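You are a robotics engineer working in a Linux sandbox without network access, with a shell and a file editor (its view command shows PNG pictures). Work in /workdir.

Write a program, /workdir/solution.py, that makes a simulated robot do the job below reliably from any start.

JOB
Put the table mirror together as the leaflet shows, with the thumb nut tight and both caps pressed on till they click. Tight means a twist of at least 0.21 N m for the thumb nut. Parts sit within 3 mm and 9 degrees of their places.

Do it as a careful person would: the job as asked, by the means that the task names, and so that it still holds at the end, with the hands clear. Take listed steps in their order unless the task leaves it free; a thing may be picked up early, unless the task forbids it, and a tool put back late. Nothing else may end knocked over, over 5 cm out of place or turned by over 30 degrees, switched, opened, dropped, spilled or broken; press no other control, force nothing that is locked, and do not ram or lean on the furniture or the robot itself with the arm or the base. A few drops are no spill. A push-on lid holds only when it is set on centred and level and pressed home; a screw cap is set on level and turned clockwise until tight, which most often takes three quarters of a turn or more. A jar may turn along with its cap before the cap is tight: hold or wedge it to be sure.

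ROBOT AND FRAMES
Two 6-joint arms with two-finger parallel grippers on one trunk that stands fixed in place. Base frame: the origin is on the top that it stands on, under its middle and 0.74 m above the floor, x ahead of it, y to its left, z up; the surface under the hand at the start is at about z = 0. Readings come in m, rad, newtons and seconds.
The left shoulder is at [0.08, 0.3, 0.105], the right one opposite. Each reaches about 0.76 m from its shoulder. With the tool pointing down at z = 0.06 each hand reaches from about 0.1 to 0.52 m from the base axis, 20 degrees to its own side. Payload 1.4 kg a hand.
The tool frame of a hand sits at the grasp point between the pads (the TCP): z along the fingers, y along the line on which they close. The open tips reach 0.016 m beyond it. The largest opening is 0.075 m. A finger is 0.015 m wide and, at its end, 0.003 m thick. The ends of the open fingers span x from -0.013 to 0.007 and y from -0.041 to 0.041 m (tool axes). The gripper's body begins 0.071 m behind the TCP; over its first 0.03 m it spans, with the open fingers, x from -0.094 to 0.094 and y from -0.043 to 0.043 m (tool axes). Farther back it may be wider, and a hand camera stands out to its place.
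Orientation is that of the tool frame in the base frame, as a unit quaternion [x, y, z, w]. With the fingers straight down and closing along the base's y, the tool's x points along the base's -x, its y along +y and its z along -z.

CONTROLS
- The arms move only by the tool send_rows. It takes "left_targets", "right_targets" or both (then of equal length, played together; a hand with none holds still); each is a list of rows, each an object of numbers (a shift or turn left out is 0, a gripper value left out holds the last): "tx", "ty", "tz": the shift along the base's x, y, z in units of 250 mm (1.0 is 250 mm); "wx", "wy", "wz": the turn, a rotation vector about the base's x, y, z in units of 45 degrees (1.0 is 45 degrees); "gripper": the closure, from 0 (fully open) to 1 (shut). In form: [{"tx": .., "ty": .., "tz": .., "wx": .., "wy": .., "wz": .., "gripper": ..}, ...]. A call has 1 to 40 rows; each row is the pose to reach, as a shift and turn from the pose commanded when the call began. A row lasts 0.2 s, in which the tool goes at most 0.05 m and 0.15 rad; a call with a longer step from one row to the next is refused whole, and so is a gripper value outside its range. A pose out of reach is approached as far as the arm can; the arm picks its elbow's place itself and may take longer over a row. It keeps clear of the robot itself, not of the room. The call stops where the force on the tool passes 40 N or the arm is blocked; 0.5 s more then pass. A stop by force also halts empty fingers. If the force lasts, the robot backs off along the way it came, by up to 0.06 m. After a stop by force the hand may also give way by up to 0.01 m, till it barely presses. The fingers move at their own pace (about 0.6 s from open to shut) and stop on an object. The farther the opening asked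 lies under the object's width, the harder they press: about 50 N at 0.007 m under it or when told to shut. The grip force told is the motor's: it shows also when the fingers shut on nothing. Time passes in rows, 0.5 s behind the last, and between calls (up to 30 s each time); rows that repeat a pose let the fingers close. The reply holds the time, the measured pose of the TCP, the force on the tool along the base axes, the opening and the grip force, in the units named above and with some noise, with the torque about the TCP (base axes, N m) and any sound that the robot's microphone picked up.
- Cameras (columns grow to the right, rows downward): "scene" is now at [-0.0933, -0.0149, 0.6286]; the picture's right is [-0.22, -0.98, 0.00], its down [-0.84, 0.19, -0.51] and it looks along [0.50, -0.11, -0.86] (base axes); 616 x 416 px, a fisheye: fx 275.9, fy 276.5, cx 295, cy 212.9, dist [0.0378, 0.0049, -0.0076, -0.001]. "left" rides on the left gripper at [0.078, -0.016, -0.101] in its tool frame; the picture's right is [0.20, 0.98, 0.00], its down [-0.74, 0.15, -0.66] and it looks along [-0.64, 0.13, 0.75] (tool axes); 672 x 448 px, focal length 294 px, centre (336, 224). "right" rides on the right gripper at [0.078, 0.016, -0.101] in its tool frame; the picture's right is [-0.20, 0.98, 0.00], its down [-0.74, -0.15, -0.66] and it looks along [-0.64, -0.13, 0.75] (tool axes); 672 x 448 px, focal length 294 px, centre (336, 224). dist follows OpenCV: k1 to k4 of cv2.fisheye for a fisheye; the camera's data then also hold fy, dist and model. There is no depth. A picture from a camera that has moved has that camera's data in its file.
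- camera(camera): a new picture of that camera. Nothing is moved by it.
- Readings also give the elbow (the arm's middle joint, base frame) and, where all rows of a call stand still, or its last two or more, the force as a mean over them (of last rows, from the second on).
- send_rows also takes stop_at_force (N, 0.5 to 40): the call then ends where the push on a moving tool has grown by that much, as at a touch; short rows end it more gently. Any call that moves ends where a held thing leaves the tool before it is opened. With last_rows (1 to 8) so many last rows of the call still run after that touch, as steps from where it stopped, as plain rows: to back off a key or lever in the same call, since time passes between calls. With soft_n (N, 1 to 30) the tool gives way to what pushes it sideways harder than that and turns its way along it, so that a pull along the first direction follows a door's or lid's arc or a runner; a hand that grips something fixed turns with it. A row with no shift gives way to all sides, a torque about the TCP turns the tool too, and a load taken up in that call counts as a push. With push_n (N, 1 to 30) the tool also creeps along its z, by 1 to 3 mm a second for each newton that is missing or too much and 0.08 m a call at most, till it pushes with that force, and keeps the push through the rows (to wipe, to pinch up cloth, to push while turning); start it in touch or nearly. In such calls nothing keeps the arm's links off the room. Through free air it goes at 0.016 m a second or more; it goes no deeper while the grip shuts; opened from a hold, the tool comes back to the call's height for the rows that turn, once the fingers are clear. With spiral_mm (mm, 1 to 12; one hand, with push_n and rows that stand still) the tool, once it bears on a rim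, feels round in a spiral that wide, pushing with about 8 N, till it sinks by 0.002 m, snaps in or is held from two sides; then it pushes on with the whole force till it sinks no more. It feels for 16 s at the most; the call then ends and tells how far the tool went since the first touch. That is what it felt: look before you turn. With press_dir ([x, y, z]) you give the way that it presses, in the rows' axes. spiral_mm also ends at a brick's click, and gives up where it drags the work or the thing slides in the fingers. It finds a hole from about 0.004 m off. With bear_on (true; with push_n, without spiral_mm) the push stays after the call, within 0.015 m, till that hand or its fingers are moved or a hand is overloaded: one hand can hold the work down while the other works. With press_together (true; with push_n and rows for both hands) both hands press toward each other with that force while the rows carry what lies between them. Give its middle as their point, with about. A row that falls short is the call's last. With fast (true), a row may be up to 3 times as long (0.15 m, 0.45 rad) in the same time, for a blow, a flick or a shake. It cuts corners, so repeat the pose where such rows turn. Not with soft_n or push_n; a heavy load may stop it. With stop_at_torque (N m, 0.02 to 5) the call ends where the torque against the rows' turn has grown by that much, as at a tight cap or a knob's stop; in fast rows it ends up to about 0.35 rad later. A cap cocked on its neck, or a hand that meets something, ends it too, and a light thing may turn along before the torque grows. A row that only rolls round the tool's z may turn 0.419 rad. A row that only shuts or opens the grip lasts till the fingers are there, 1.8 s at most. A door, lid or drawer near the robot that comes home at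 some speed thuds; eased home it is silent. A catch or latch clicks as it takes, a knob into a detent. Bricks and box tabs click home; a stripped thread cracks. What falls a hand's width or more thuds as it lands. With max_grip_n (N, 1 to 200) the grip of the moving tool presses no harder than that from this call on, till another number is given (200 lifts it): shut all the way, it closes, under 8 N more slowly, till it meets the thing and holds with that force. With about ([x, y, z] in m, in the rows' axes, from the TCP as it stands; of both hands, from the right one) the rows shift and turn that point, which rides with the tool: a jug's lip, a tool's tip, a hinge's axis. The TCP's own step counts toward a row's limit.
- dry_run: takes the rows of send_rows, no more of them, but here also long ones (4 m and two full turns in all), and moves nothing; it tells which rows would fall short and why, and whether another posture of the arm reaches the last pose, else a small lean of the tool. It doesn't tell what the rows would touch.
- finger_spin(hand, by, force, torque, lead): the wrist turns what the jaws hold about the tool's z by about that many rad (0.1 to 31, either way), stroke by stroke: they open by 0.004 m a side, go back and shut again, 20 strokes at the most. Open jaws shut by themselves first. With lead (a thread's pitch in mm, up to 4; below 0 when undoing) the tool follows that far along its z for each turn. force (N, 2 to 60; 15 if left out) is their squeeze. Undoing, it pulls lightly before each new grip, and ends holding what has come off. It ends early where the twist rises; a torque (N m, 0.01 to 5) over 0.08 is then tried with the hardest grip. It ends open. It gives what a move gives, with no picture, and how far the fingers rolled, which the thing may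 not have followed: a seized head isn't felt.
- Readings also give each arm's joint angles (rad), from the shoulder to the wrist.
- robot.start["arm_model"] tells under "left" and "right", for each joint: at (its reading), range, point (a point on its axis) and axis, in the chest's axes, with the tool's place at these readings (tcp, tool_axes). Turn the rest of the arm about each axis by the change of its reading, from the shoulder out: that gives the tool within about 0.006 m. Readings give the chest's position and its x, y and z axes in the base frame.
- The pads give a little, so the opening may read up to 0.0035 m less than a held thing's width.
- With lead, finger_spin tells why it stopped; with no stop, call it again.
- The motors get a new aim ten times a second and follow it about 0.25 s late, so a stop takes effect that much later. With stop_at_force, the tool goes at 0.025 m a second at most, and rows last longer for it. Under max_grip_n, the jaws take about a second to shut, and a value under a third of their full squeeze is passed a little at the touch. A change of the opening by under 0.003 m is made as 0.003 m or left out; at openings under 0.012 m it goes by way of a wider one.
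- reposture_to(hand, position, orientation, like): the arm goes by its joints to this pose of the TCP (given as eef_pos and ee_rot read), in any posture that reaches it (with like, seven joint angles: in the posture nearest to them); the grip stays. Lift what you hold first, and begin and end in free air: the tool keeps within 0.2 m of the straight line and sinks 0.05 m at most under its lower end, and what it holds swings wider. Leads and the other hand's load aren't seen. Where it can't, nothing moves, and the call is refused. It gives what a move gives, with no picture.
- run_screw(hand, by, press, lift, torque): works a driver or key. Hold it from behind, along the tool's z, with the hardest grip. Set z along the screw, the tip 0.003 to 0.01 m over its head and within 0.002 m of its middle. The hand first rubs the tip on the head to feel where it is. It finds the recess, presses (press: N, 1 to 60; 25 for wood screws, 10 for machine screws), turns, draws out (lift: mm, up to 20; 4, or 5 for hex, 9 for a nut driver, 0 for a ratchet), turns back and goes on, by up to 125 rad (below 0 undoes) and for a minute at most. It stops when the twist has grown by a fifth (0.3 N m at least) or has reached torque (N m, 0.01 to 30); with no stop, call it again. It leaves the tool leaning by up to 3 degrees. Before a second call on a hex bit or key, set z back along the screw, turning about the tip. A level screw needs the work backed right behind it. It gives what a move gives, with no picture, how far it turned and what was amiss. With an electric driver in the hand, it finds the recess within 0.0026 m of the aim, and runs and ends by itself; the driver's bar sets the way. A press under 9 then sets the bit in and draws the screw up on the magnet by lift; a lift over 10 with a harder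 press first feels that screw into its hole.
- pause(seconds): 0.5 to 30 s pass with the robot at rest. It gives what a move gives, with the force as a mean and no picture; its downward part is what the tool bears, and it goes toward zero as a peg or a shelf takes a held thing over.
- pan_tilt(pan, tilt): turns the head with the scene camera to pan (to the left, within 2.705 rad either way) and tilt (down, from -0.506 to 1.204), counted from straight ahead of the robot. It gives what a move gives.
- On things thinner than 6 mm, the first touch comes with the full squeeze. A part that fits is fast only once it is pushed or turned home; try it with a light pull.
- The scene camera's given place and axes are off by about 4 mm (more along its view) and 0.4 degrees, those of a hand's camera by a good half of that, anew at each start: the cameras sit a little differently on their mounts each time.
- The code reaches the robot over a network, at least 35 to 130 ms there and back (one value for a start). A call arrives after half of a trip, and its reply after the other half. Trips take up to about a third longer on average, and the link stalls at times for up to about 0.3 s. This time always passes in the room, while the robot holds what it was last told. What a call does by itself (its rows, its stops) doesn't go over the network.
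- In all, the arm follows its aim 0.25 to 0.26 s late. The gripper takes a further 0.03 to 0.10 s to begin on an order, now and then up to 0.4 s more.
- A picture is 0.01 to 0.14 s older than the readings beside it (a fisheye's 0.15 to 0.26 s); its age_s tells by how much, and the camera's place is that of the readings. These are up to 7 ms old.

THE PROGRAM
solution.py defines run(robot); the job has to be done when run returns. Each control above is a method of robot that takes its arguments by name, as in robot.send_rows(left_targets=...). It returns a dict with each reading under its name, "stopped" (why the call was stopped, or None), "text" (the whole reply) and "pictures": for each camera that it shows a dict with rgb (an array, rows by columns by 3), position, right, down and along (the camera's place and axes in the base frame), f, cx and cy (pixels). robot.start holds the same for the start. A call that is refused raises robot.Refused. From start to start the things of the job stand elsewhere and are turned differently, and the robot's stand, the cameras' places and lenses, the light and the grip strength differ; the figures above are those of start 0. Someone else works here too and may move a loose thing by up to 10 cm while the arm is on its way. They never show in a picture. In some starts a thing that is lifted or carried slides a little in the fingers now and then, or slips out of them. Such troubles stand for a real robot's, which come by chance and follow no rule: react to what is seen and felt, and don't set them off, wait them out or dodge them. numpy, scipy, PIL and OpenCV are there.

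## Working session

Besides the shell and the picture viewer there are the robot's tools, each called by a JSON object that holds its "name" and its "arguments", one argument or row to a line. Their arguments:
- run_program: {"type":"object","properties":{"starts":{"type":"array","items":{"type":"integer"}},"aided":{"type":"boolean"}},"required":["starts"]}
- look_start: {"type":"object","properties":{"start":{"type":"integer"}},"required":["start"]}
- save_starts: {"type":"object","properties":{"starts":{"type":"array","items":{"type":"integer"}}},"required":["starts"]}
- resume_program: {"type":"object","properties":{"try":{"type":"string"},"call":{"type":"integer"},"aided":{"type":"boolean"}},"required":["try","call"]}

Start 0 reads:
t: 0.0
left_eef_pos: [0.3066, 0.2951, 0.1261]
left_ee_rot: [-0.003, 1.0, -0.005, -0.003]
left_ft_force: [0.5, -0.7, -0.5]
left_moment: [-0.04, 0.01, 0.01]
left_grip_width: 0.0749
left_finger_force: 0.0
left_joint angles: [0.01, 0.075, 0.0, 1.745, 1.328, 1.56, 0.016]
left_elbow: [0.1, 0.3001, 0.3681]
right_eef_pos: [0.3987, -0.2946, 0.1221]
right_ee_rot: [0.004, 1.0, 0.006, -0.009]
right_ft_force: [-0.1, -0.4, 0.1]
right_moment: [0.0, -0.01, -0.01]
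right_grip_width: 0.0749
right_finger_force: 0.0
right_joint angles: [0.007, 0.454, 0.0, 1.281, 1.424, 1.559, 0.016]
right_elbow: [0.196, -0.2989, 0.342]
chest position: [-0.0, -0.0001, 0.1049]
chest axes: [[1.0, 0.0, 0.0], [0.0, 1.0, 0.0], [0.0, 0.0, 1.0]]
head pan, tilt: [-0.222, 1.03]
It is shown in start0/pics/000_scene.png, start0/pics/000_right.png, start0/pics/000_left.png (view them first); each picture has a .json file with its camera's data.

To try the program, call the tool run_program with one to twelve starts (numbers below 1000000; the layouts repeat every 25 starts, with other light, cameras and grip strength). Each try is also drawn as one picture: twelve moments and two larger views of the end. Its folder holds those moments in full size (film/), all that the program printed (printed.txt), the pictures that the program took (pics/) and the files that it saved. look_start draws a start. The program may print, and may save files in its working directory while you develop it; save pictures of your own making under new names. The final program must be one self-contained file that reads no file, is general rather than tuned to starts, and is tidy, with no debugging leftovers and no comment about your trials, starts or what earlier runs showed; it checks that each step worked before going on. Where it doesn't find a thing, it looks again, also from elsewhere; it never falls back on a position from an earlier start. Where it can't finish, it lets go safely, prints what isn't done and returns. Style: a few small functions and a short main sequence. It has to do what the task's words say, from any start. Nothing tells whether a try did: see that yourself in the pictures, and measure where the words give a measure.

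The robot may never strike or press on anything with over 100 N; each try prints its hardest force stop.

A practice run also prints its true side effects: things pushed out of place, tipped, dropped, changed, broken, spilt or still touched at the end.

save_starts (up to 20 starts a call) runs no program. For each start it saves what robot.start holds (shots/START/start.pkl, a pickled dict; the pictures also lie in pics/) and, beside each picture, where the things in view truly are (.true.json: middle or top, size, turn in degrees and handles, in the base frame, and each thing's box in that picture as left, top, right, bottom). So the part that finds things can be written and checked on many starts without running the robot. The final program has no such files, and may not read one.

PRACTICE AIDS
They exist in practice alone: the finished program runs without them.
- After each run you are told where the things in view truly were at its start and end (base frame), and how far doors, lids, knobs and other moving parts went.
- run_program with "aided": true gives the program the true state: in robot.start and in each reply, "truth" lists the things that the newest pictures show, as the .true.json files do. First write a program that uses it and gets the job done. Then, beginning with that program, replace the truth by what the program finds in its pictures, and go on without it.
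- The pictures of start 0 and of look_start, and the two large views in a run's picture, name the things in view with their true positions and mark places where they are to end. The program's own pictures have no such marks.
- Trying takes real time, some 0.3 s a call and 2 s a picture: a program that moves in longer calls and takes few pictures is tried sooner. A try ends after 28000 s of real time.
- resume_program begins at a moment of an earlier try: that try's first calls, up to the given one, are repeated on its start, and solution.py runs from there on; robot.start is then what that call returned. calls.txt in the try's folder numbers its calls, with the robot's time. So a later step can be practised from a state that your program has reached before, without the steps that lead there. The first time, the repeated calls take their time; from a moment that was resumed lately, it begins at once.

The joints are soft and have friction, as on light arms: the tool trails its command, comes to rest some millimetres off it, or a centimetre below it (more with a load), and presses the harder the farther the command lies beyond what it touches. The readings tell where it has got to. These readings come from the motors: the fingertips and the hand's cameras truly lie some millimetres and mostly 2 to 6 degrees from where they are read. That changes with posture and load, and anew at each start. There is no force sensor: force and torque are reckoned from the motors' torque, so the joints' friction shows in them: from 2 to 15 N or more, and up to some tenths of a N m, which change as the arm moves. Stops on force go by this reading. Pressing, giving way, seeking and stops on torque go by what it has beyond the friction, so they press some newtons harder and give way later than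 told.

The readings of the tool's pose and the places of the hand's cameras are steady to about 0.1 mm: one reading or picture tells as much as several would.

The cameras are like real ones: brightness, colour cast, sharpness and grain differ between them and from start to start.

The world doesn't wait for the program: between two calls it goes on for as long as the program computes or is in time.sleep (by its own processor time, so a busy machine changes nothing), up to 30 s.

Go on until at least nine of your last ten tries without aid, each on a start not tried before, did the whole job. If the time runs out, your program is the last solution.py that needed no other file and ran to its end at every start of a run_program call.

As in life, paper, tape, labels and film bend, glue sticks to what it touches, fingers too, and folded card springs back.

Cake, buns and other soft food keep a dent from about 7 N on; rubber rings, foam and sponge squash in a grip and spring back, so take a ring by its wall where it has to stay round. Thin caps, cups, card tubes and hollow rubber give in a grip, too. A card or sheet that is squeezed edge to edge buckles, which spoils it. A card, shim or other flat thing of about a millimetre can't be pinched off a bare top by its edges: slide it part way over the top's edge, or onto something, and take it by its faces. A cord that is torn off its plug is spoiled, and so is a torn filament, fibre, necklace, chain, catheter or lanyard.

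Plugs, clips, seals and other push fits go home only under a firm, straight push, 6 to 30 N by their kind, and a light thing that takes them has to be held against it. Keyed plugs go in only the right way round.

```bash
cd /workdir; ls -laR . | head -50; cat start0/pics/*.json; nproc; free -g; python3 -c "import cv2, numpy, scipy; print(cv2.__version__, numpy.__version__, scipy.__version__)"
```

```text
.:
total 16
drwxr-xr-x  4 agent agent 4096 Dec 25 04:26 .
drwxr-xr-x 22 root  root  4096 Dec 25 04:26 ..
drwxr-xr-x  2 agent agent 4096 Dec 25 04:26 pics
drwxr-xr-x  3 agent agent 4096 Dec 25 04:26 start0

./pics:
total 8
drwxr-xr-x 2 agent agent 4096 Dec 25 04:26 .
drwxr-xr-x 4 agent agent 4096 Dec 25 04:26 ..

./start0:
total 12
drwxr-xr-x 3 agent agent 4096 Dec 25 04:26 .
drwxr-xr-x 4 agent agent 4096 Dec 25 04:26 ..
drwxr-xr-x 2 agent agent 4096 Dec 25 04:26 pics

./start0/pics:
total 1024
drwxr-xr-x 2 agent agent   4096 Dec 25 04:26 .
drwxr-xr-x 3 agent agent   4096 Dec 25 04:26 ..
-rw-r--r-- 1 agent agent    198 Jan  1  1970 000_left.json
-rw-r--r-- 1 agent agent 286263 Jan  1  1970 000_left.png
-rw-r--r-- 1 agent agent    199 Jan  1  1970 000_right.json
-rw-r--r-- 1 agent agent 362010 Jan  1  1970 000_right.png
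-rw-r--r-- 1 agent agent    277 Jan  1  1970 000_scene.json
-rw-r--r-- 1 agent agent 375363 Jan  1  1970 000_scene.png
{"position": [0.2293, 0.2787, 0.2261], "right": [-0.2081, 0.978, -0.0085], "down": [0.7436, 0.1639, 0.6482], "along": [0.6354, 0.1286, -0.7614], "f": 293.7, "cx": 336.0, "cy": 224.0, "age_s": 0.021}{"position": [0.3236, -0.2805, 0.2244], "right": [0.2092, 0.9778, 0.0076], "down": [0.7506, -0.1656, 0.6396], "along": [0.6267, -0.128, -0.7687], "f": 293.7, "cx": 336.0, "cy": 224.0, "age_s": 0.044}{"position": [-0.0933, -0.0149, 0.6286], "right": [-0.2191, -0.9757, 0.0], "down": [-0.8367, 0.1879, -0.5144], "along": [0.5019, -0.1127, -0.8576], "f": 275.9, "cx": 295.0, "cy": 212.9, "fy": 276.5, "dist": [0.0378, 0.0049, -0.0076, -0.001], "model": "fisheye", "age_s": 0.231}2
               total        used        free      shared  buff/cache   available
Mem:               3           0           3           0           0           3
Swap:              0           0           0
4.12.0 2.3.5 1.16.1
```

View /workdir/start0/pics/000_scene.png

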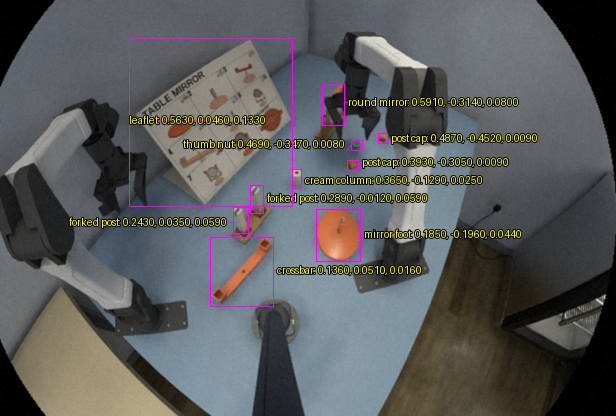

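View /workdir/start0/pics/000_right.png

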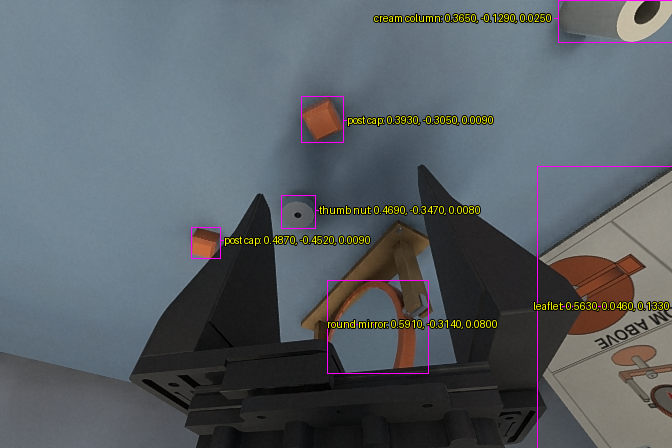

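View /workdir/start0/pics/000_left.png

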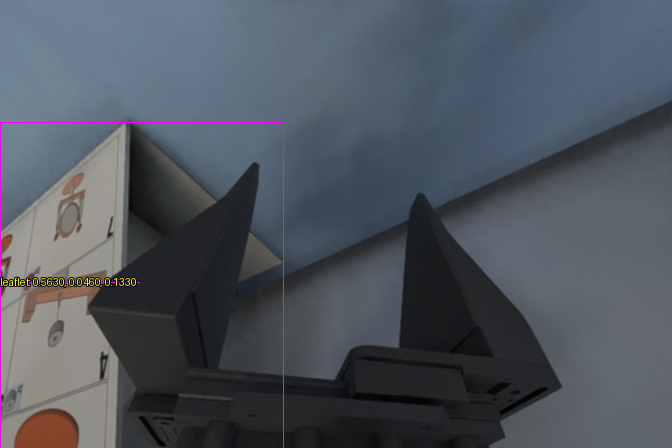

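{"name": "save_starts", "arguments": {
  "starts": [0,1,2,3,4,5,6,7,8,9,10,11,12,13,14,15,16,17,18,19]
}}

```text
shots/0: start.pkl, pics/000_scene.true.json, pics/000_right.true.json, pics/000_left.true.json
shots/1: start.pkl, pics/000_scene.true.json, pics/000_right.true.json, pics/000_left.true.json
shots/2: start.pkl, pics/000_scene.true.json, pics/000_right.true.json, pics/000_left.true.json
shots/3: start.pkl, pics/000_scene.true.json, pics/000_right.true.json, pics/000_left.true.json
shots/4: start.pkl, pics/000_scene.true.json, pics/000_right.true.json, pics/000_left.true.json
shots/5: start.pkl, pics/000_scene.true.json, pics/000_right.true.json, pics/000_left.true.json
shots/6: start.pkl, pics/000_scene.true.json, pics/000_right.true.json, pics/000_left.true.json
shots/7: start.pkl, pics/000_scene.true.json, pics/000_right.true.json, pics/000_left.true.json
shots/8: start.pkl, pics/000_scene.true.json, pics/000_right.true.json, pics/000_left.true.json
shots/9: start.pkl, pics/000_scene.true.json, pics/000_right.true.json, pics/000_left.true.json
shots/10: start.pkl, pics/000_scene.true.json, pics/000_right.true.json, pics/000_left.true.json
shots/11: start.pkl, pics/000_scene.true.json, pics/000_right.true.json, pics/000_left.true.json
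shots/12: start.pkl, pics/000_scene.true.json, pics/000_right.true.json, pics/000_left.true.json
shots/13: start.pkl, pics/000_scene.true.json, pics/000_right.true.json, pics/000_left.true.json
shots/14: start.pkl, pics/000_scene.true.json, pics/000_right.true.json, pics/000_left.true.json
shots/15: start.pkl, pics/000_scene.true.json, pics/000_right.true.json, pics/000_left.true.json
shots/16: start.pkl, pics/000_scene.true.json, pics/000_right.true.json, pics/000_left.true.json
shots/17: start.pkl, pics/000_scene.true.json, pics/000_right.true.json, pics/000_left.true.json
shots/18: start.pkl, pics/000_scene.true.json, pics/000_right.true.json, pics/000_left.true.json
shots/19: start.pkl, pics/000_scene.true.json, pics/000_right.true.json, pics/000_left.true.json
```

{"name": "look_start", "arguments": {
  "start": 1
}}

```text
t: 0.0
left_eef_pos: [0.3063, 0.2947, 0.1202]
left_ee_rot: [-0.002, 1.0, -0.005, -0.004]
left_ft_force: [0.3, 0.3, -0.6]
left_moment: [-0.05, -0.03, 0.01]
left_grip_width: 0.0749
left_finger_force: 0.0
left_joint angles: [0.012, 0.077, 0.0, 1.768, 1.306, 1.56, 0.014]
left_elbow: [0.0998, 0.3, 0.3677]
right_eef_pos: [0.3976, -0.2949, 0.1214]
right_ee_rot: [0.003, 1.0, 0.006, -0.011]
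right_ft_force: [-1.0, -0.1, 0.2]
right_moment: [0.03, -0.02, 0.0]
right_grip_width: 0.0749
right_finger_force: 0.0
right_joint angles: [0.007, 0.452, 0.0, 1.286, 1.426, 1.559, 0.012]
right_elbow: [0.1949, -0.2991, 0.343]
chest position: [0.0001, 0.0001, 0.105]
chest axes: [[1.0, 0.0, 0.0], [0.0, 1.0, 0.0], [0.0, 0.0, 1.0]]
head pan, tilt: [0.096, 1.045]
pictures: runs/002_start1/pics/000_scene.png, runs/002_start1/pics/000_right.png, runs/002_start1/pics/000_left.png
```

```bash
cd /workdir; ls -R shots/0 runs; cat shots/0/pics/000_scene.true.json; echo; python3 -c "
import pickle
d=pickle.load(open('shots/0/start.pkl','rb'))
for k,v in d.items():
    if k=='pictures':
        for c,p in v.items(): print(c,{a:(b if a!='rgb' else b.shape) for a,b in p.items()})
    else: print(k,':',v)
"
```

```text
runs:
002_start1

runs/002_start1:
pics

runs/002_start1/pics:
000_left.json
000_left.png
000_right.json
000_right.png
000_scene.json
000_scene.png

shots/0:
pics
start.pkl

shots/0/pics:
000_left.json
000_left.png
000_left.true.json
000_right.json
000_right.png
000_right.true.json
000_scene.json
000_scene.png
000_scene.true.json
{"time_s": 0.0, "things": [{"name": "mirror foot", "centre": [0.185, -0.196, 0.044], "size": [0.143, 0.11, 0.087], "yaw": -16.0, "tilt": 0, "foot_top_z": [0.0, 0.087], "box": [316, 209, 360, 261]}, {"name": "cream column", "centre": [0.365, -0.129, 0.025], "size": [0.026, 0.026, 0.05], "yaw": -31.0, "tilt": 0, "foot_top_z": [0.0, 0.05], "box": [292, 169, 301, 188]}, {"name": "crossbar", "centre": [0.136, 0.051, 0.016], "size": [0.183, 0.023, 0.032], "yaw": -50.0, "tilt": 0, "foot_top_z": [0.0, 0.032], "box": [210, 237, 273, 306]}, {"name": "forked post", "centre": [0.243, 0.035, 0.059], "size": [0.016, 0.016, 0.102], "yaw": -45.0, "tilt": 0, "foot_top_z":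 [0.008, 0.11], "box": [233, 207, 248, 233]}, {"name": "forked post", "centre": [0.289, -0.012, 0.059], "size": [0.016, 0.016, 0.102], "yaw": -45.0, "tilt": 0, "foot_top_z": [0.008, 0.11], "box": [250, 185, 263, 213]}, {"name": "round mirror", "centre": [0.591, -0.314, 0.08], "size": [0.174, 0.012, 0.135], "yaw": -45.0, "tilt": 0, "foot_top_z": [0.013, 0.148], "box": [322, 84, 344, 125]}, {"name": "thumb nut", "centre": [0.469, -0.347, 0.008], "size": [0.03, 0.03, 0.015], "yaw": -103.0, "tilt": 0, "foot_top_z": [0.0, 0.015], "box": [351, 140, 362, 150]}, {"name": "post cap", "centre": [0.487, -0.452, 0.009], "size": [0.023, 0.023, 0.018], "yaw": -33.0, "tilt": 0, "foot_top_z": [0.0, 0.018], "box": [378, 133, 387, 143]}, {"name": "post cap", "centre": [0.393, -0.305, 0.009], "size": [0.023, 0.023, 0.018], "yaw": -77.0, "tilt": 0, "foot_top_z": [0.0, 0.018], "box": [347, 160, 358, 170]}, {"name": "leaflet", "centre": [0.563, 0.046, 0.133], "size": [0.42, 0.193, 0.265], "yaw": -47.0, "tilt": 0, "foot_top_z": [0.0, 0.265], "box": [129, 38, 292, 206]}]}
stopped : None
text : t: 0.0
left_eef_pos: [0.3066, 0.2951, 0.1261]
left_ee_rot: [-0.003, 1.0, -0.005, -0.003]
left_ft_force: [0.5, -0.7, -0.5]
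left_moment: [-0.04, 0.01, 0.01]
left_grip_width: 0.0749
left_finger_force: 0.0
left_joint angles: [0.01, 0.075, 0.0, 1.745, 1.328, 1.56, 0.016]
left_elbow: [0.1, 0.3001, 0.3681]
right_eef_pos: [0.3987, -0.2946, 0.1221]
right_ee_rot: [0.004, 1.0, 0.006, -0.009]
right_ft_force: [-0.1, -0.4, 0.1]
right_moment: [0.0, -0.01, -0.01]
right_grip_width: 0.0749
right_finger_force: 0.0
right_joint angles: [0.007, 0.454, 0.0, 1.281, 1.424, 1.559, 0.016]
right_elbow: [0.196, -0.2989, 0.342]
chest position: [-0.0, -0.0001, 0.1049]
chest axes: [[1.0, 0.0, 0.0], [0.0, 1.0, 0.0], [0.0, 0.0, 1.0]]
head pan, tilt: [-0.222, 1.03]
t : 0.0
left_eef_pos : [0.3066, 0.2951, 0.1261]
left_ee_rot : [-0.003, 1.0, -0.005, -0.003]
left_ft_force : [0.5, -0.7, -0.5]
left_moment : [-0.04, 0.01, 0.01]
left_grip_width : 0.0749
left_finger_force : 0.0
left_joint angles : [0.01, 0.075, 0.0, 1.745, 1.328, 1.56, 0.016]
left_elbow : [0.1, 0.3001, 0.3681]
right_eef_pos : [0.3987, -0.2946, 0.1221]
right_ee_rot : [0.004, 1.0, 0.006, -0.009]
right_ft_force : [-0.1, -0.4, 0.1]
right_moment : [0.0, -0.01, -0.01]
right_grip_width : 0.0749
right_finger_force : 0.0
right_joint angles : [0.007, 0.454, 0.0, 1.281, 1.424, 1.559, 0.016]
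right_elbow : [0.196, -0.2989, 0.342]
chest position : [-0.0, -0.0001, 0.1049]
chest axes : [[1.0, 0.0, 0.0], [0.0, 1.0, 0.0], [0.0, 0.0, 1.0]]
head pan, tilt : [-0.222, 1.03]
scene {'position': array([-0.0933, -0.0149,  0.6286]), 'right': array([-0.2191, -0.9757,  0.    ]), 'down': array([-0.8367,  0.1879, -0.5144]), 'along': array([ 0.5019, -0.1127, -0.8576]), 'f': 275.9, 'cx': 295.0, 'cy': 212.9, 'fy': 276.5, 'dist': array([ 0.0378,  0.0049, -0.0076, -0.001 ]), 'model': 'fisheye', 'age_s': 0.231, 'rgb': (416, 616, 3)}
right {'position': array([ 0.3236, -0.2805,  0.2244]), 'right': array([0.2092, 0.9778, 0.0076]), 'down': array([ 0.7506, -0.1656,  0.6396]), 'along': array([ 0.6267, -0.128 , -0.7687]), 'f': 293.7, 'cx': 336.0, 'cy': 224.0, 'age_s': 0.044, 'rgb': (448, 672, 3)}
left {'position': array([0.2293, 0.2787, 0.2261]), 'right': array([-0.2081,  0.978 , -0.0085]), 'down': array([0.7436, 0.1639, 0.6482]), 'along': array([ 0.6354,  0.1286, -0.7614]), 'f': 293.7, 'cx': 336.0, 'cy': 224.0, 'age_s': 0.021, 'rgb': (448, 672, 3)}
arm_model : {'left': {'at': [0.01082, 0.07557, 0.0, 1.74446, 1.32854, 1.56085, 0.01518], 'range': [[-2.58309, 3.01942], [-1.53589, 2.05949], [0.0, 0.0], [0.03491, 3.05433], [-1.53589, 1.53589], [0.03491, 3.10669], [-2.05949, 2.05949]], 'point': [[0.06, 0.3, -0.0409], [0.08, 0.2998, 0.0], [0.08, 0.2998, 0.0], [0.0999, 0.2995, 0.2633], [0.3522, 0.2968, 0.261], [0.3911, 0.2964, 0.1867], [0.3514, 0.2965, 0.1517]], 'axis': [[0.0, 0.0, -1.0], [0.0108, 0.9999, 0.0], [0.0, 0.0, 0.0], [0.0108, 0.9999, 0.0], [0.0108, 0.9999, 0.0], [0.9999, -0.0108, -0.007], [0.0071, 0.0099, 0.9999]], 'slides': [False, False, False, False, False, False, False], 'tcp': [0.3065, 0.295, 0.021], 'tool_axes': [[-1.0, -0.0044, 0.0071], [-0.0045, 0.9999, -0.0099], [-0.0071, -0.0099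, -0.9999]]}, 'right': {'at': [0.0075, 0.45361, 0.0, 1.28177, 1.42401, 1.55771, 0.01484], 'range': [[-2.58309, 3.01942], [-1.53589, 2.05949], [0.0, 0.0], [0.03491, 3.05433], [-1.53589, 1.53589], [0.03491, 3.10669], [-2.05949, 2.05949]], 'point': [[0.06, -0.3, -0.0409], [0.08, -0.2998, 0.0], [0.08, -0.2998, 0.0], [0.1957, -0.2989, 0.2373], [0.4472, -0.297, 0.2564], [0.4854, -0.2968, 0.1817], [0.4452, -0.2966, 0.1471]], 'axis': [[0.0, 0.0, 1.0], [-0.0076, 1.0, 0.0], [0.0, 0.0, 0.0], [-0.0076, 1.0, 0.0], [-0.0076, 1.0, 0.0], [-0.9998, -0.0076, 0.0177], [-0.0178, 0.0129, -0.9998]], 'slides': [False, False, False, False, False, False, False], 'tcp': [0.3989, -0.2946, 0.017], 'tool_axes': [[-0.9998, 0.0074, 0.0179], [0.0076, 0.9999, 0.0127], [-0.0178, 0.0129, -0.9998]]}}
```

View /workdir/runs/002_start1/pics/000_scene.png

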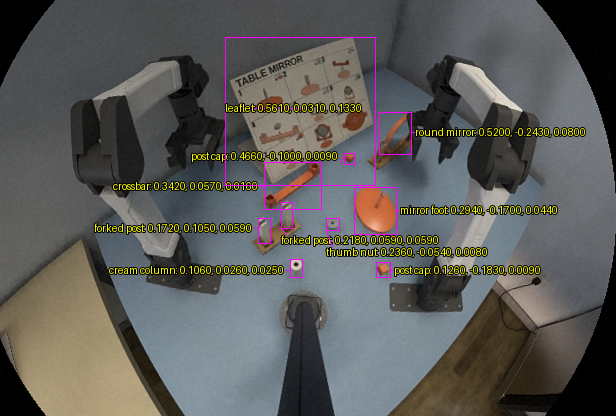

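```bash
cd /workdir; cat > dump.py <<'E'
import json,sys,pickle
for s in range(25):
    try: d=json.load(open(f'shots/{s}/pics/000_scene.true.json'))
    except: continue
    p=pickle.load(open(f'shots/{s}/start.pkl','rb'))
    print(s,'L',p['left_eef_pos'],'R',p['right_eef_pos'],p['head pan, tilt'],p['pictures']['scene']['position'],p['pictures']['scene']['f'],p['pictures']['left']['f'],p['pictures']['right']['f'])
    print('   '+' | '.join(f"{t['name'].split()[-1]} {t['centre'][0]:.2f},{t['centre'][1]:.2f} {t['yaw']:.0f}" for t in d['things']))
E
python3 dump.py
python3 - <<'E'
import json,collections
c=collections.defaultdict(set)
for s in range(20):
    d=json.load(open(f'/workdir/shots/{s}/pics/000_scene.true.json'))
    for t in d['things']: c[t['name']].add((tuple(t['size']),tuple(t['foot_top_z'])))
for k,v in c.items(): print(k,v)
from PIL import Image
for j in range(3):
    im=Image.new('RGB',(616*3,416*3))
    for i in range(9):
        s=j*9+i
        if s<20: im.paste(Image.open(f'/workdir/shots/{s}/pics/000_scene.png'),(616*(i%3),416*(i//3)))
    im.save(f'/tmp/m{j}.png')
E
```

```text
0 L [0.3066, 0.2951, 0.1261] R [0.3987, -0.2946, 0.1221] [-0.222, 1.03] [-0.0933 -0.0149  0.6286] 275.9 293.7 293.7
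   foot 0.18,-0.20 -16 | column 0.36,-0.13 -31 | crossbar 0.14,0.05 -50 | post 0.24,0.04 -45 | post 0.29,-0.01 -45 | mirror 0.59,-0.31 -45 | nut 0.47,-0.35 -103 | cap 0.49,-0.45 -33 | cap 0.39,-0.30 -77 | leaflet 0.56,0.05 -47
1 L [0.3063, 0.2947, 0.1202] R [0.3976, -0.2949, 0.1214] [0.096, 1.045] [-0.0929  0.0064  0.6276] 275.9 293.7 293.7
   foot 0.29,-0.17 -162 | column 0.11,0.03 3 | crossbar 0.34,0.06 -43 | post 0.17,0.10 -45 | post 0.22,0.06 -45 | mirror 0.52,-0.24 -45 | nut 0.24,-0.05 114 | cap 0.13,-0.18 119 | cap 0.47,-0.10 -129 | leaflet 0.56,0.03 -46
2 L [0.3027, 0.2947, 0.1436] R [0.3972, -0.2942, 0.1224] [-0.447, 0.892] [-0.0908 -0.0332  0.6387] 275.9 293.7 293.7
   foot 0.43,-0.30 -106 | column 0.24,-0.04 159 | crossbar 0.22,0.22 149 | post 0.24,0.10 -45 | post 0.29,0.06 -45 | mirror 0.59,-0.24 -45 | nut 0.34,-0.18 -111 | cap 0.37,-0.07 -74 | cap 0.54,-0.10 49 | leaflet 0.58,0.09 -42
3 L [0.3058, 0.2955, 0.1396] R [0.3959, -0.2948, 0.1275] [-0.14, 1.176] [-0.1024 -0.0081  0.6194] 275.9 293.7 293.7
   foot 0.34,-0.09 178 | column 0.25,-0.16 121 | crossbar 0.08,-0.09 -117 | post 0.17,0.10 -45 | post 0.22,0.06 -45 | mirror 0.52,-0.24 -45 | nut 0.52,-0.14 -158 | cap 0.27,-0.22 152 | cap 0.31,-0.26 76 | leaflet 0.57,0.02 -51
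4 L [0.3057, 0.2946, 0.1186] R [0.3058, -0.2949, 0.1249] [0.321, 0.911] [-0.0882  0.0239  0.6373] 275.9 293.7 293.7
   foot 0.23,-0.11 78 | column 0.34,-0.10 134 | crossbar 0.21,0.22 -30 | post 0.40,0.25 -90 | post 0.40,0.19 -90 | mirror 0.40,-0.24 -90 | nut 0.34,-0.35 -13 | cap 0.23,0.00 -173 | cap 0.41,0.11 -20 | leaflet 0.61,-0.10 -84
5 L [0.3992, 0.2947, 0.1258] R [0.3064, -0.2954, 0.1248] [-0.031, 1.145] [-0.0996 -0.0019  0.6213] 275.9 293.7 293.7
   foot 0.32,0.07 157 | column 0.46,0.03 91 | crossbar 0.21,0.38 160 | post 0.39,0.25 -90 | post 0.40,0.19 -90 | mirror 0.40,-0.24 -90 | nut 0.35,-0.07 11 | cap 0.32,-0.13 -134 | cap 0.19,0.12 -33 | leaflet 0.64,0.03 -92
6 L [0.3976, 0.2941, 0.1142] R [0.398, -0.2948, 0.1223] [0.099, 0.976] [-0.0885  0.0072  0.6325] 275.9 293.7 293.7
   foot 0.36,-0.22 103 | column 0.12,0.07 -166 | crossbar 0.36,-0.01 47 | post 0.24,0.10 -45 | post 0.29,0.06 -45 | mirror 0.59,-0.24 -45 | nut 0.16,-0.12 -104 | cap 0.50,-0.14 -48 | leaflet 0.63,0.04 -49
7 L [0.3973, 0.2945, 0.1149] R [0.3879, -0.2197, 0.1224] [-0.389, 1.127] [-0.1029 -0.0235  0.6222] 275.9 293.7 293.7
   foot 0.40,-0.09 121 | column 0.26,-0.18 -90 | crossbar 0.26,0.27 -93 | post 0.40,0.15 -90 | post 0.40,0.09 -90 | mirror 0.40,-0.34 -90 | nut 0.27,-0.36 -44 | cap 0.25,-0.01 -54 | leaflet 0.61,-0.10 -88
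8 L [0.3972, 0.2944, 0.1143] R [0.3876, -0.2193, 0.122] [0.209, 0.778] [-0.0793  0.0172  0.6478] 275.9 293.7 293.7
   foot 0.34,-0.06 -169 | column 0.23,-0.29 -72 | crossbar 0.16,0.10 -100 | post 0.40,0.15 -90 | post 0.40,0.09 -90 | mirror 0.40,-0.34 -90 | nut 0.30,-0.32 47 | cap 0.46,-0.03 -143 | cap 0.32,-0.23 -97 | leaflet 0.62,-0.09 -88
9 L [0.3059, 0.2948, 0.1154] R [0.3059, -0.2952, 0.1263] [-0.014, 1.199] [-0.1036 -0.0008  0.6181] 275.9 293.7 293.7
   foot 0.25,-0.12 123 | column 0.10,0.02 -8 | crossbar 0.30,0.39 28 | post 0.40,0.25 -90 | post 0.40,0.19 -90 | mirror 0.40,-0.24 -90 | nut 0.35,0.01 11 | cap 0.23,-0.31 48 | leaflet 0.61,0.02 -92
10 L [0.3976, 0.2948, 0.1132] R [0.3971, -0.295, 0.1213] [-0.454, 1.201] [-0.1094 -0.0247  0.618 ] 275.9 293.7 293.7
   foot 0.31,-0.09 -35 | column 0.19,0.21 80 | crossbar 0.24,0.30 179 | post 0.35,0.20 -90 | post 0.35,0.14 -90 | mirror 0.35,-0.29 -90 | nut 0.49,-0.29 65 | cap 0.22,-0.33 114 | cap 0.18,0.04 -120 | leaflet 0.54,-0.03 -88
11 L [0.3997, 0.2938, 0.1242] R [0.3068, -0.295, 0.1247] [-0.246, 1.119] [-0.0996 -0.0153  0.6228] 275.9 293.7 293.7
   foot 0.28,0.09 -1 | column 0.43,0.35 -113 | crossbar 0.14,0.24 -94 | post 0.39,0.25 -90 | post 0.40,0.19 -90 | mirror 0.40,-0.24 -90 | nut 0.37,-0.04 14 | cap 0.44,0.07 123 | cap 0.33,-0.21 -22 | leaflet 0.59,0.02 -93
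12 L [0.3062, 0.2951, 0.1178] R [0.3978, -0.2948, 0.1218] [-0.665, 1.171] [-0.114  -0.0361  0.6197] 275.9 293.7 293.7
   foot 0.43,-0.32 78 | column 0.12,-0.02 166 | crossbar 0.39,0.06 -62 | post 0.24,0.10 -45 | post 0.29,0.06 -45 | mirror 0.59,-0.24 -45 | nut 0.63,-0.19 -99 | cap 0.46,-0.16 144 | cap 0.31,-0.08 10 | leaflet 0.58,0.10 -45
13 L [0.3059, 0.2946, 0.1258] R [0.3979, -0.2949, 0.1215] [-0.422, 1.187] [-0.107  -0.0238  0.6168] 275.9 293.7 293.7
   foot 0.41,-0.07 -73 | column 0.23,-0.01 54 | crossbar 0.22,-0.18 -12 | post 0.24,0.10 -45 | post 0.29,0.06 -45 | mirror 0.59,-0.24 -45 | nut 0.39,-0.48 69 | cap 0.55,-0.28 -78 | cap 0.51,-0.47 -72 | leaflet 0.56,0.12 -47
14 L [0.3053, 0.2945, 0.1168] R [0.3978, -0.2945, 0.1218] [0.103, 1.201] [-0.1039  0.0057  0.618 ] 275.9 293.7 293.7
   foot 0.38,-0.14 89 | column 0.20,-0.09 -103 | crossbar 0.22,0.03 -36 | post 0.28,0.07 -45 | post 0.33,0.02 -45 | mirror 0.63,-0.28 -45 | nut 0.49,-0.25 161 | cap 0.42,-0.29 -132 | cap 0.72,-0.27 65 | leaflet 0.57,0.10 -47
15 L [0.3052, 0.2953, 0.1264] R [0.3973, -0.2945, 0.1226] [-0.651, 0.686] [-0.0912 -0.0524  0.6556] 275.9 293.7 293.7
   foot 0.35,-0.19 -124 | column 0.52,-0.12 -30 | crossbar 0.41,0.00 -27 | post 0.24,0.04 -45 | post 0.29,-0.01 -45 | mirror 0.59,-0.31 -45 | nut 0.42,-0.40 79 | cap 0.55,-0.39 -180 | cap 0.31,-0.33 23 | leaflet 0.62,0.01 -45
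16 L [0.2988, 0.243, 0.1262] R [0.3986, -0.2948, 0.122] [-0.206, 0.997] [-0.091  -0.0144  0.631 ] 275.9 293.7 293.7
   foot 0.33,-0.22 -54 | column 0.35,-0.10 82 | crossbar 0.16,-0.24 124 | post 0.21,-0.00 -45 | post 0.25,-0.05 -45 | mirror 0.56,-0.35 -45 | cap 0.46,-0.13 -131 | cap 0.40,-0.38 169 | leaflet 0.56,-0.04 -43
17 L [0.3063, 0.295, 0.1194] R [0.398, -0.2947, 0.1221] [0.265, 0.911] [-0.087   0.0198  0.6372] 275.9 293.7 293.7
   foot 0.38,-0.11 -110 | column 0.32,0.13 144 | crossbar 0.07,0.07 -33 | post 0.24,0.10 -45 | post 0.29,0.06 -45 | mirror 0.59,-0.24 -45 | nut 0.56,-0.11 -178 | cap 0.37,-0.29 -93 | cap 0.39,-0.38 -117 | leaflet 0.59,0.09 -43
18 L [0.3875, 0.2193, 0.1303] R [0.3979, -0.2938, 0.1246] [0.442, 0.934] [-0.0928  0.0318  0.6355] 275.9 293.7 293.7
   foot 0.37,0.05 -29 | column 0.21,-0.07 61 | crossbar 0.09,-0.18 177 | post 0.15,0.10 0 | post 0.21,0.10 0 | mirror 0.64,0.10 0 | nut 0.35,-0.13 166 | cap 0.55,-0.03 65 | cap 0.52,0.14 130 | leaflet 0.52,0.32 3
19 L [0.3063, 0.2941, 0.1347] R [0.3979, -0.2946, 0.125] [0.119, 1.201] [-0.104   0.0066  0.618 ] 275.9 293.7 293.7
   foot 0.35,-0.12 55 | column 0.36,-0.28 -145 | crossbar 0.15,0.08 -35 | post 0.24,0.10 -45 | post 0.29,0.06 -45 | mirror 0.59,-0.24 -45 | nut 0.55,-0.11 52 | cap 0.53,-0.06 132 | cap 0.41,-0.33 85 | leaflet 0.57,0.10 -44
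mirror foot {((0.143, 0.11, 0.087), (0.0, 0.087))}
cream column {((0.026, 0.026, 0.05), (0.0, 0.05))}
crossbar {((0.183, 0.023, 0.032), (0.0, 0.032))}
forked post {((0.016, 0.016, 0.102), (0.008, 0.11)), ((0.016, 0.016, 0.102), (0.008, 0.111))}
round mirror {((0.174, 0.012, 0.135), (0.013, 0.148))}
thumb nut {((0.03, 0.03, 0.015), (0.0, 0.015))}
post cap {((0.023, 0.023, 0.018), (0.0, 0.018))}
leaflet {((0.42, 0.193, 0.265), (0.0, 0.265))}
```

{"name": "save_starts", "arguments": {
  "starts": [20,21,22,23,24]
}}

```text
shots/20: start.pkl, pics/000_scene.true.json, pics/000_right.true.json, pics/000_left.true.json
shots/21: start.pkl, pics/000_scene.true.json, pics/000_right.true.json, pics/000_left.true.json
shots/22: start.pkl, pics/000_scene.true.json, pics/000_right.true.json, pics/000_left.true.json
shots/23: start.pkl, pics/000_scene.true.json, pics/000_right.true.json, pics/000_left.true.json
shots/24: start.pkl, pics/000_scene.true.json, pics/000_right.true.json, pics/000_left.true.json
```

View /tmp/m0.png

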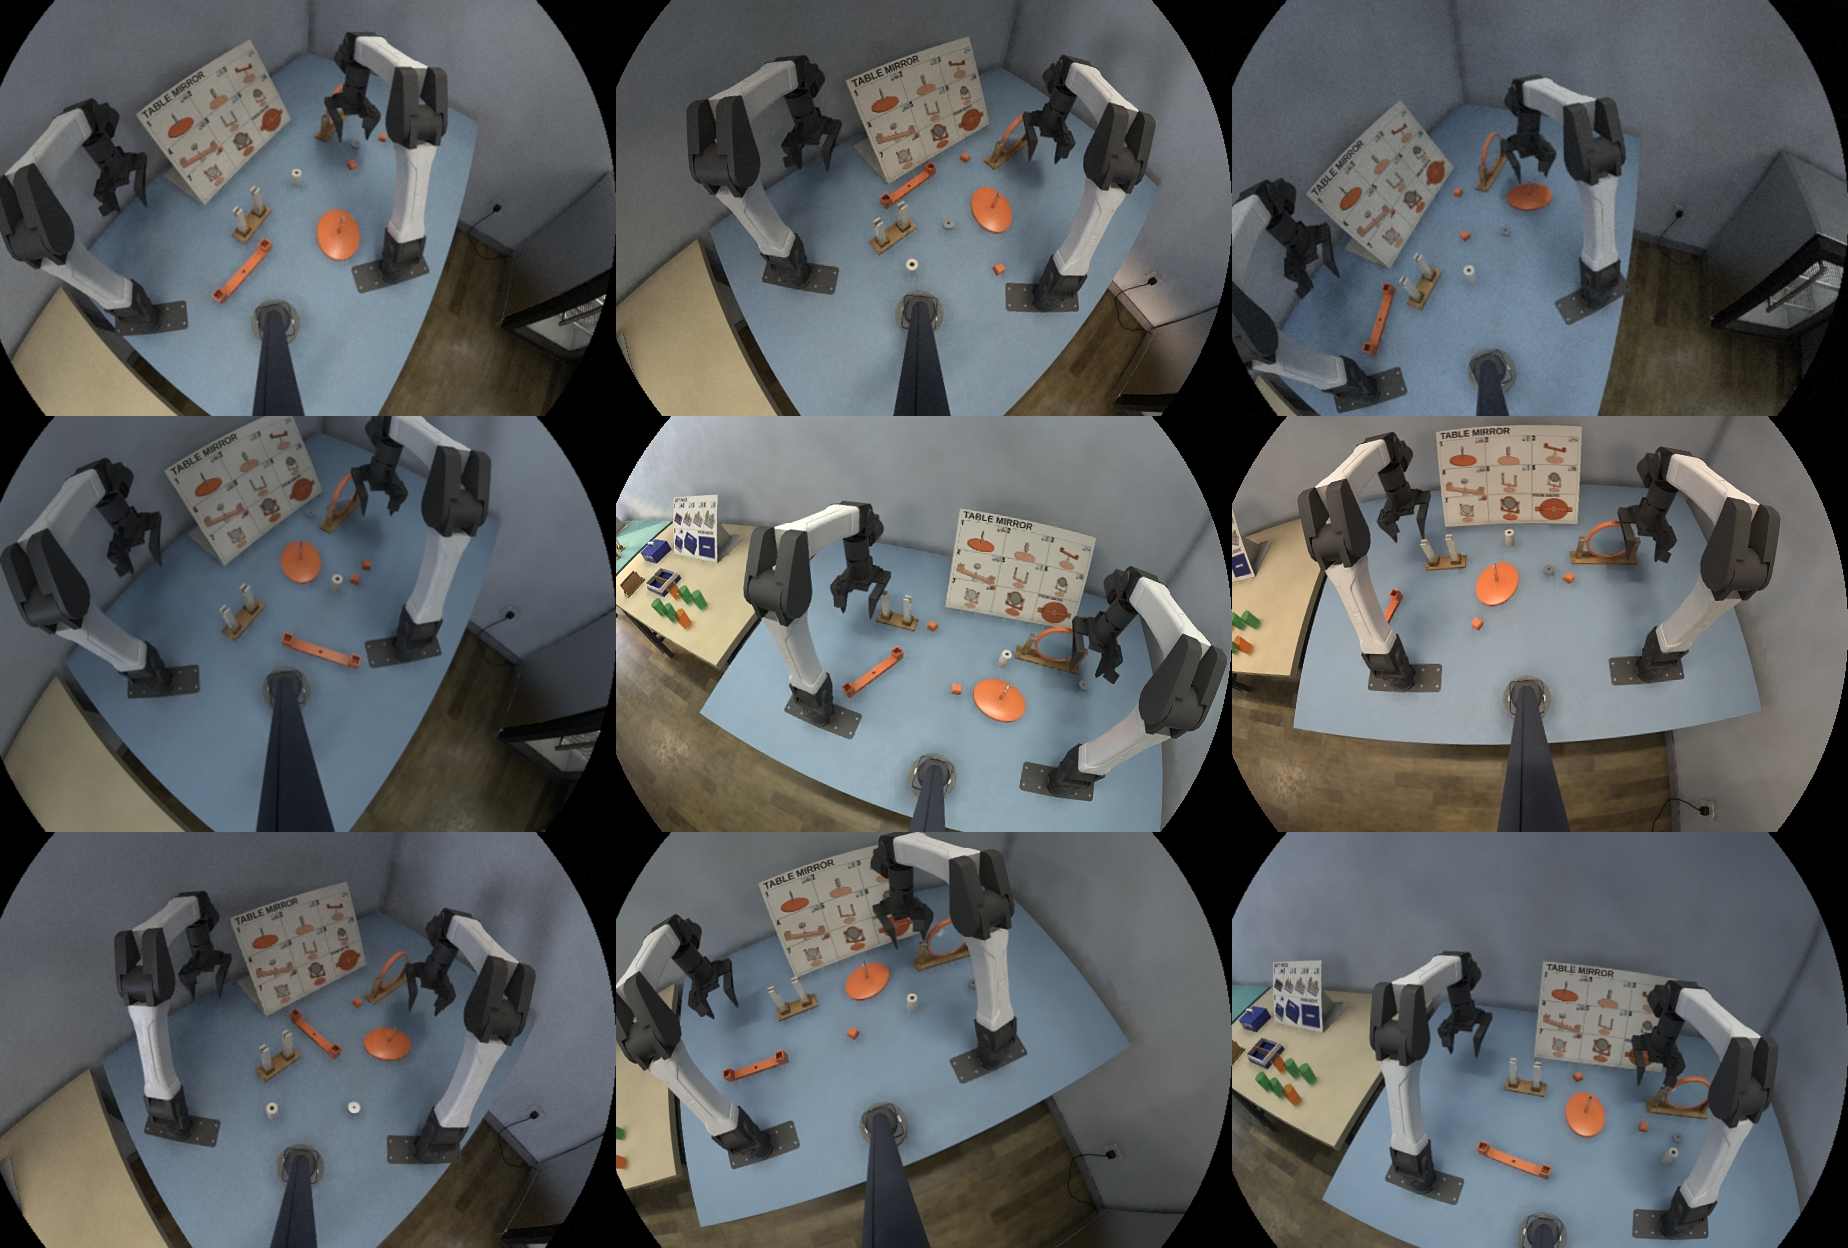

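```bash
cd /workdir; python3 dump.py | tail -10; python3 - <<'E'
from PIL import Image
im=Image.new('RGB',(616*4,416*4))
for i in range(16):
    s=9+i
    im.paste(Image.open(f'/workdir/shots/{s}/pics/000_scene.png'),(616*(i%4),416*(i//4)))
im.resize((1848,1248)).save(f'/tmp/m1.png')
E
```

```text
20 L [0.398, 0.294, 0.1138] R [0.3882, -0.2193, 0.1224] [-0.33, 0.956] [-0.0909 -0.0236  0.6338] 275.9 293.7 293.7
   foot 0.17,0.06 -36 | column 0.29,0.16 72 | crossbar 0.52,0.23 -51 | post 0.40,0.15 -90 | post 0.40,0.09 -90 | mirror 0.40,-0.34 -90 | nut 0.43,-0.02 141 | cap 0.33,-0.20 68 | cap 0.14,-0.08 -163 | leaflet 0.60,-0.12 -89
21 L [0.3974, 0.2943, 0.1149] R [0.3887, -0.2197, 0.1224] [-0.18, 0.684] [-0.0749 -0.0155  0.6558] 275.9 293.7 293.7
   foot 0.31,-0.10 140 | column 0.44,-0.03 -140 | crossbar 0.24,0.20 69 | post 0.40,0.15 -90 | post 0.40,0.09 -90 | mirror 0.40,-0.34 -90 | nut 0.45,-0.21 -148 | cap 0.18,-0.06 29 | leaflet 0.62,-0.09 -90
22 L [0.2969, 0.243, 0.1459] R [0.3976, -0.2953, 0.1221] [-0.483, 1.201] [-0.1101 -0.0262  0.6181] 275.9 293.7 293.7
   foot 0.18,-0.15 -178 | column 0.36,-0.15 -38 | crossbar 0.08,0.12 152 | post 0.17,0.04 -45 | post 0.22,-0.01 -45 | mirror 0.52,-0.31 -45 | nut 0.44,-0.32 -172 | cap 0.41,-0.17 -75 | cap 0.39,-0.37 -13 | leaflet 0.54,0.00 -45
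23 L [0.3974, 0.2947, 0.1144] R [0.224, -0.5033, 0.1191] [-0.099, 1.051] [-0.0933 -0.0066  0.6272] 275.9 293.7 293.7
   foot 0.32,-0.06 -5 | column 0.46,-0.20 93 | crossbar 0.39,0.28 -149 | post 0.40,0.15 -90 | post 0.40,0.09 -90 | mirror 0.40,-0.34 -90 | nut 0.23,-0.23 40 | cap 0.35,-0.18 -163 | cap 0.23,-0.44 123
24 L [0.3054, 0.2951, 0.1259] R [0.3979, -0.2955, 0.1222] [-0.504, 1.168] [-0.1086 -0.0284  0.6199] 275.9 293.7 293.7
   foot 0.41,-0.04 -133 | column 0.32,0.14 137 | crossbar 0.22,-0.23 79 | post 0.24,0.10 -45 | post 0.29,0.06 -45 | mirror 0.59,-0.24 -45 | nut 0.46,-0.26 89 | cap 0.30,-0.14 53 | cap 0.38,-0.25 150 | leaflet 0.60,0.09 -44
```

View /tmp/m1.png

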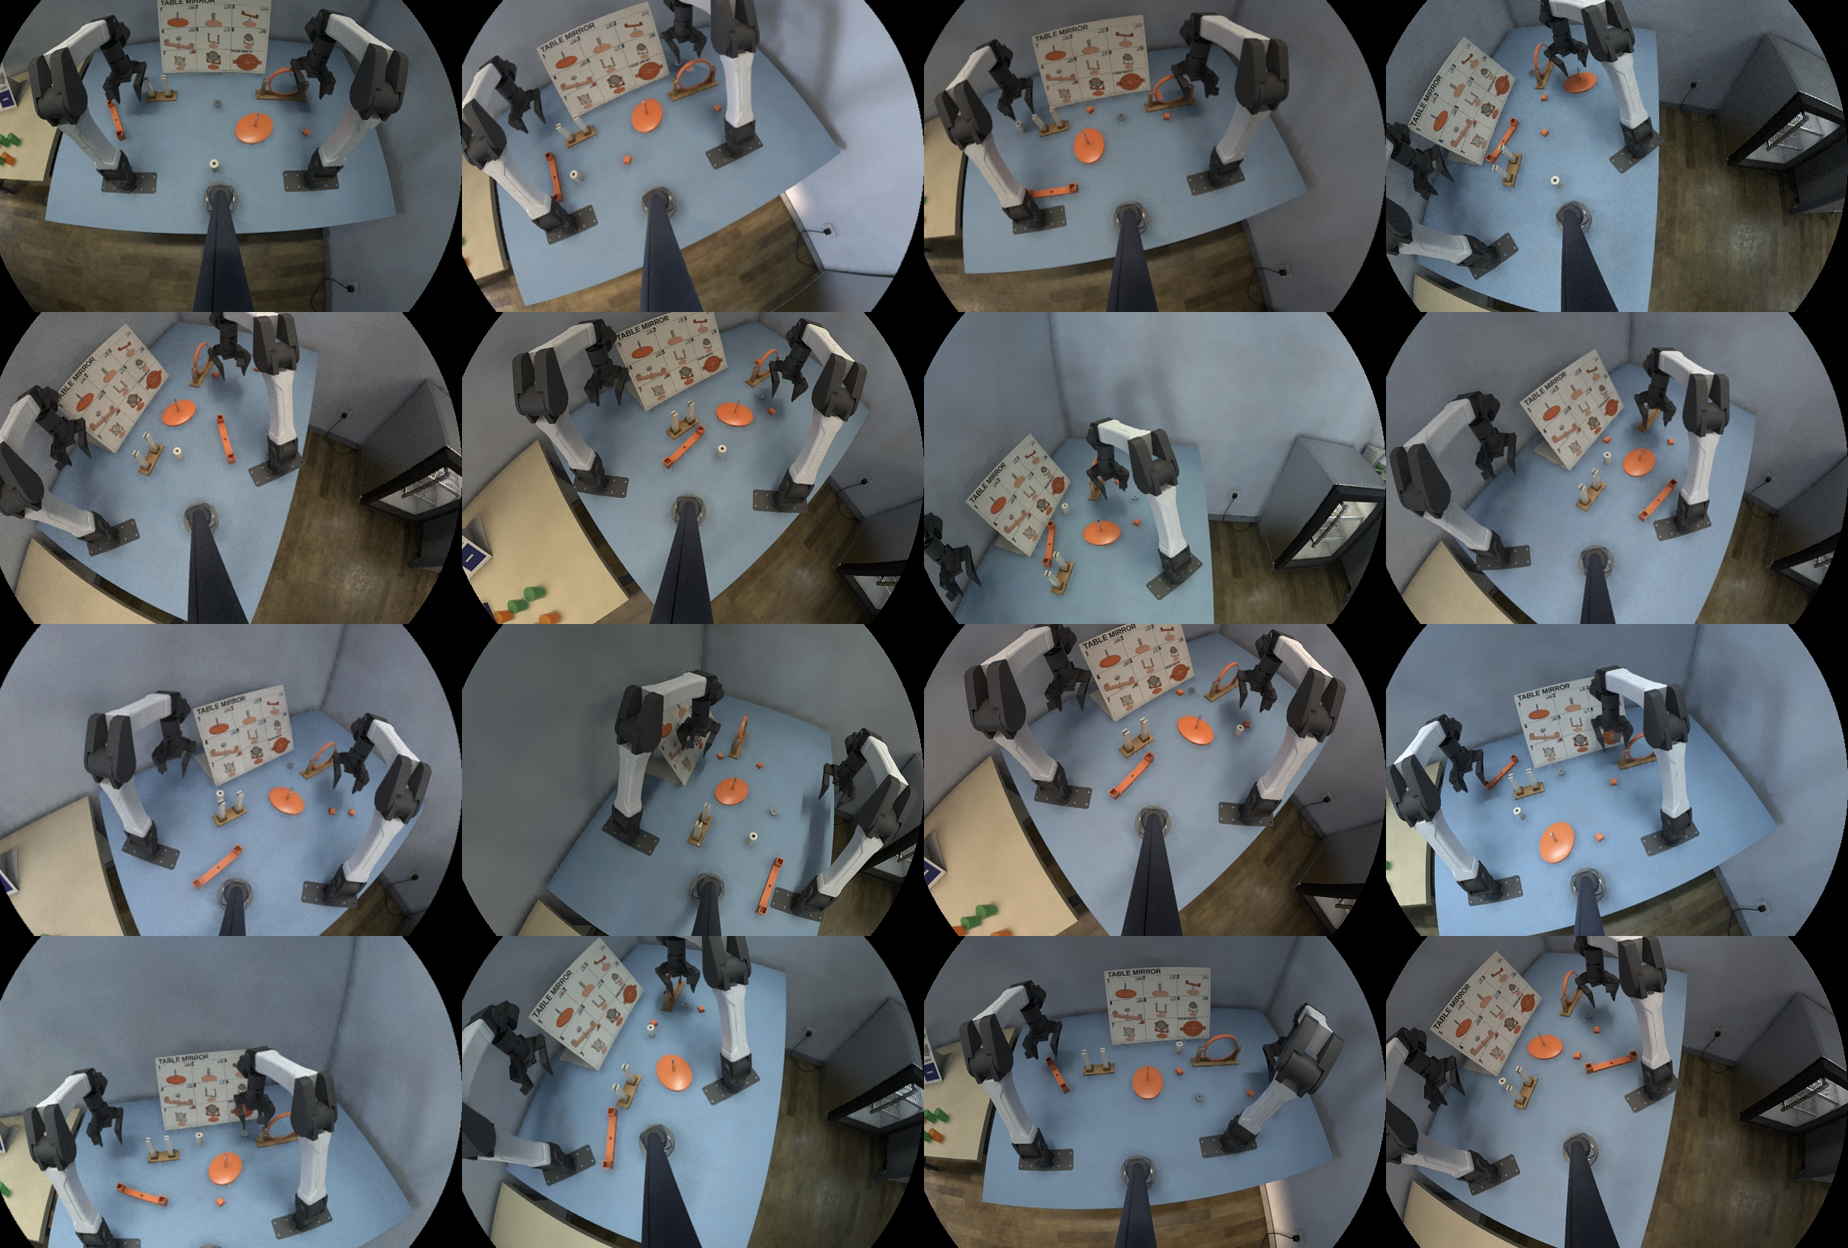

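```bash
cd /workdir; cat > lib0.py <<'E'
import numpy as np, pickle
from scipy.spatial.transform import Rotation as Rot
from PIL import Image
DOWN=Rot.from_quat([0,1,0,0])
class A:
    def __init__(s,robot,side):
        s.r=robot; s.side=side; s.last=robot.start
        s.p=np.array(robot.start[side+'_eef_pos']); s.R=Rot.from_quat(robot.start[side+'_ee_rot'])
    def go(s,p,R=None,grip=None,step=0.04,hold=0,**kw):
        R=s.R if R is None else R
        d=np.array(p)-s.p; w=(R*s.R.inv()).as_rotvec()
        n=max(1,int(np.ceil(max(np.linalg.norm(d)/step,np.linalg.norm(w)/0.14))))
        rows=[]
        for i in list(range(1,n+1))+[n]*hold:
            a=i/n
            row=dict(zip(['tx','ty','tz','wx','wy','wz'],[*map(float,d*a/0.25),*map(float,w*a/(np.pi/4))]))
            if grip is not None: row['gripper']=grip
            rows.append(row)
        o=s.r.send_rows(**{s.side+'_targets':rows},**kw)
        s.p=np.array(p,float); s.R=R; s.last=o
        e=np.array(o[s.side+'_eef_pos'])-s.p
        print(s.side,'go',np.round(p,3),'err',np.round(e*1000,1),'rot',np.round(np.degrees((Rot.from_quat(o[s.side+'_ee_rot'])*R.inv()).as_rotvec()),1),'F',o[s.side+'_ft_force'],o['stopped'],list(o['pictures']))
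        return o
def ori(yaw=0,pitch=0):
    return Rot.from_euler('z',yaw,degrees=True)*Rot.from_euler('y',-pitch,degrees=True)*DOWN
E
cat lib0.py > solution.py; cat >> solution.py <<'E'
def run(robot):
    print(robot.start.keys()); print([m for m in dir(robot) if not m.startswith('_')])
    R=A(robot,'right')
    o=R.go([0.32,-0.29,0.28]); print(o['text']); print(o.keys())
    for y in (-0.09,0.03,0.15):
      for (x,z) in ((0.52,0.29),(0.47,0.18)):
        o=R.go([x,y,z],ori(0,25))
        o=robot.camera(camera='right')
    print(o['text']); print(o['truth'])
E
```

```text
(no output)
```

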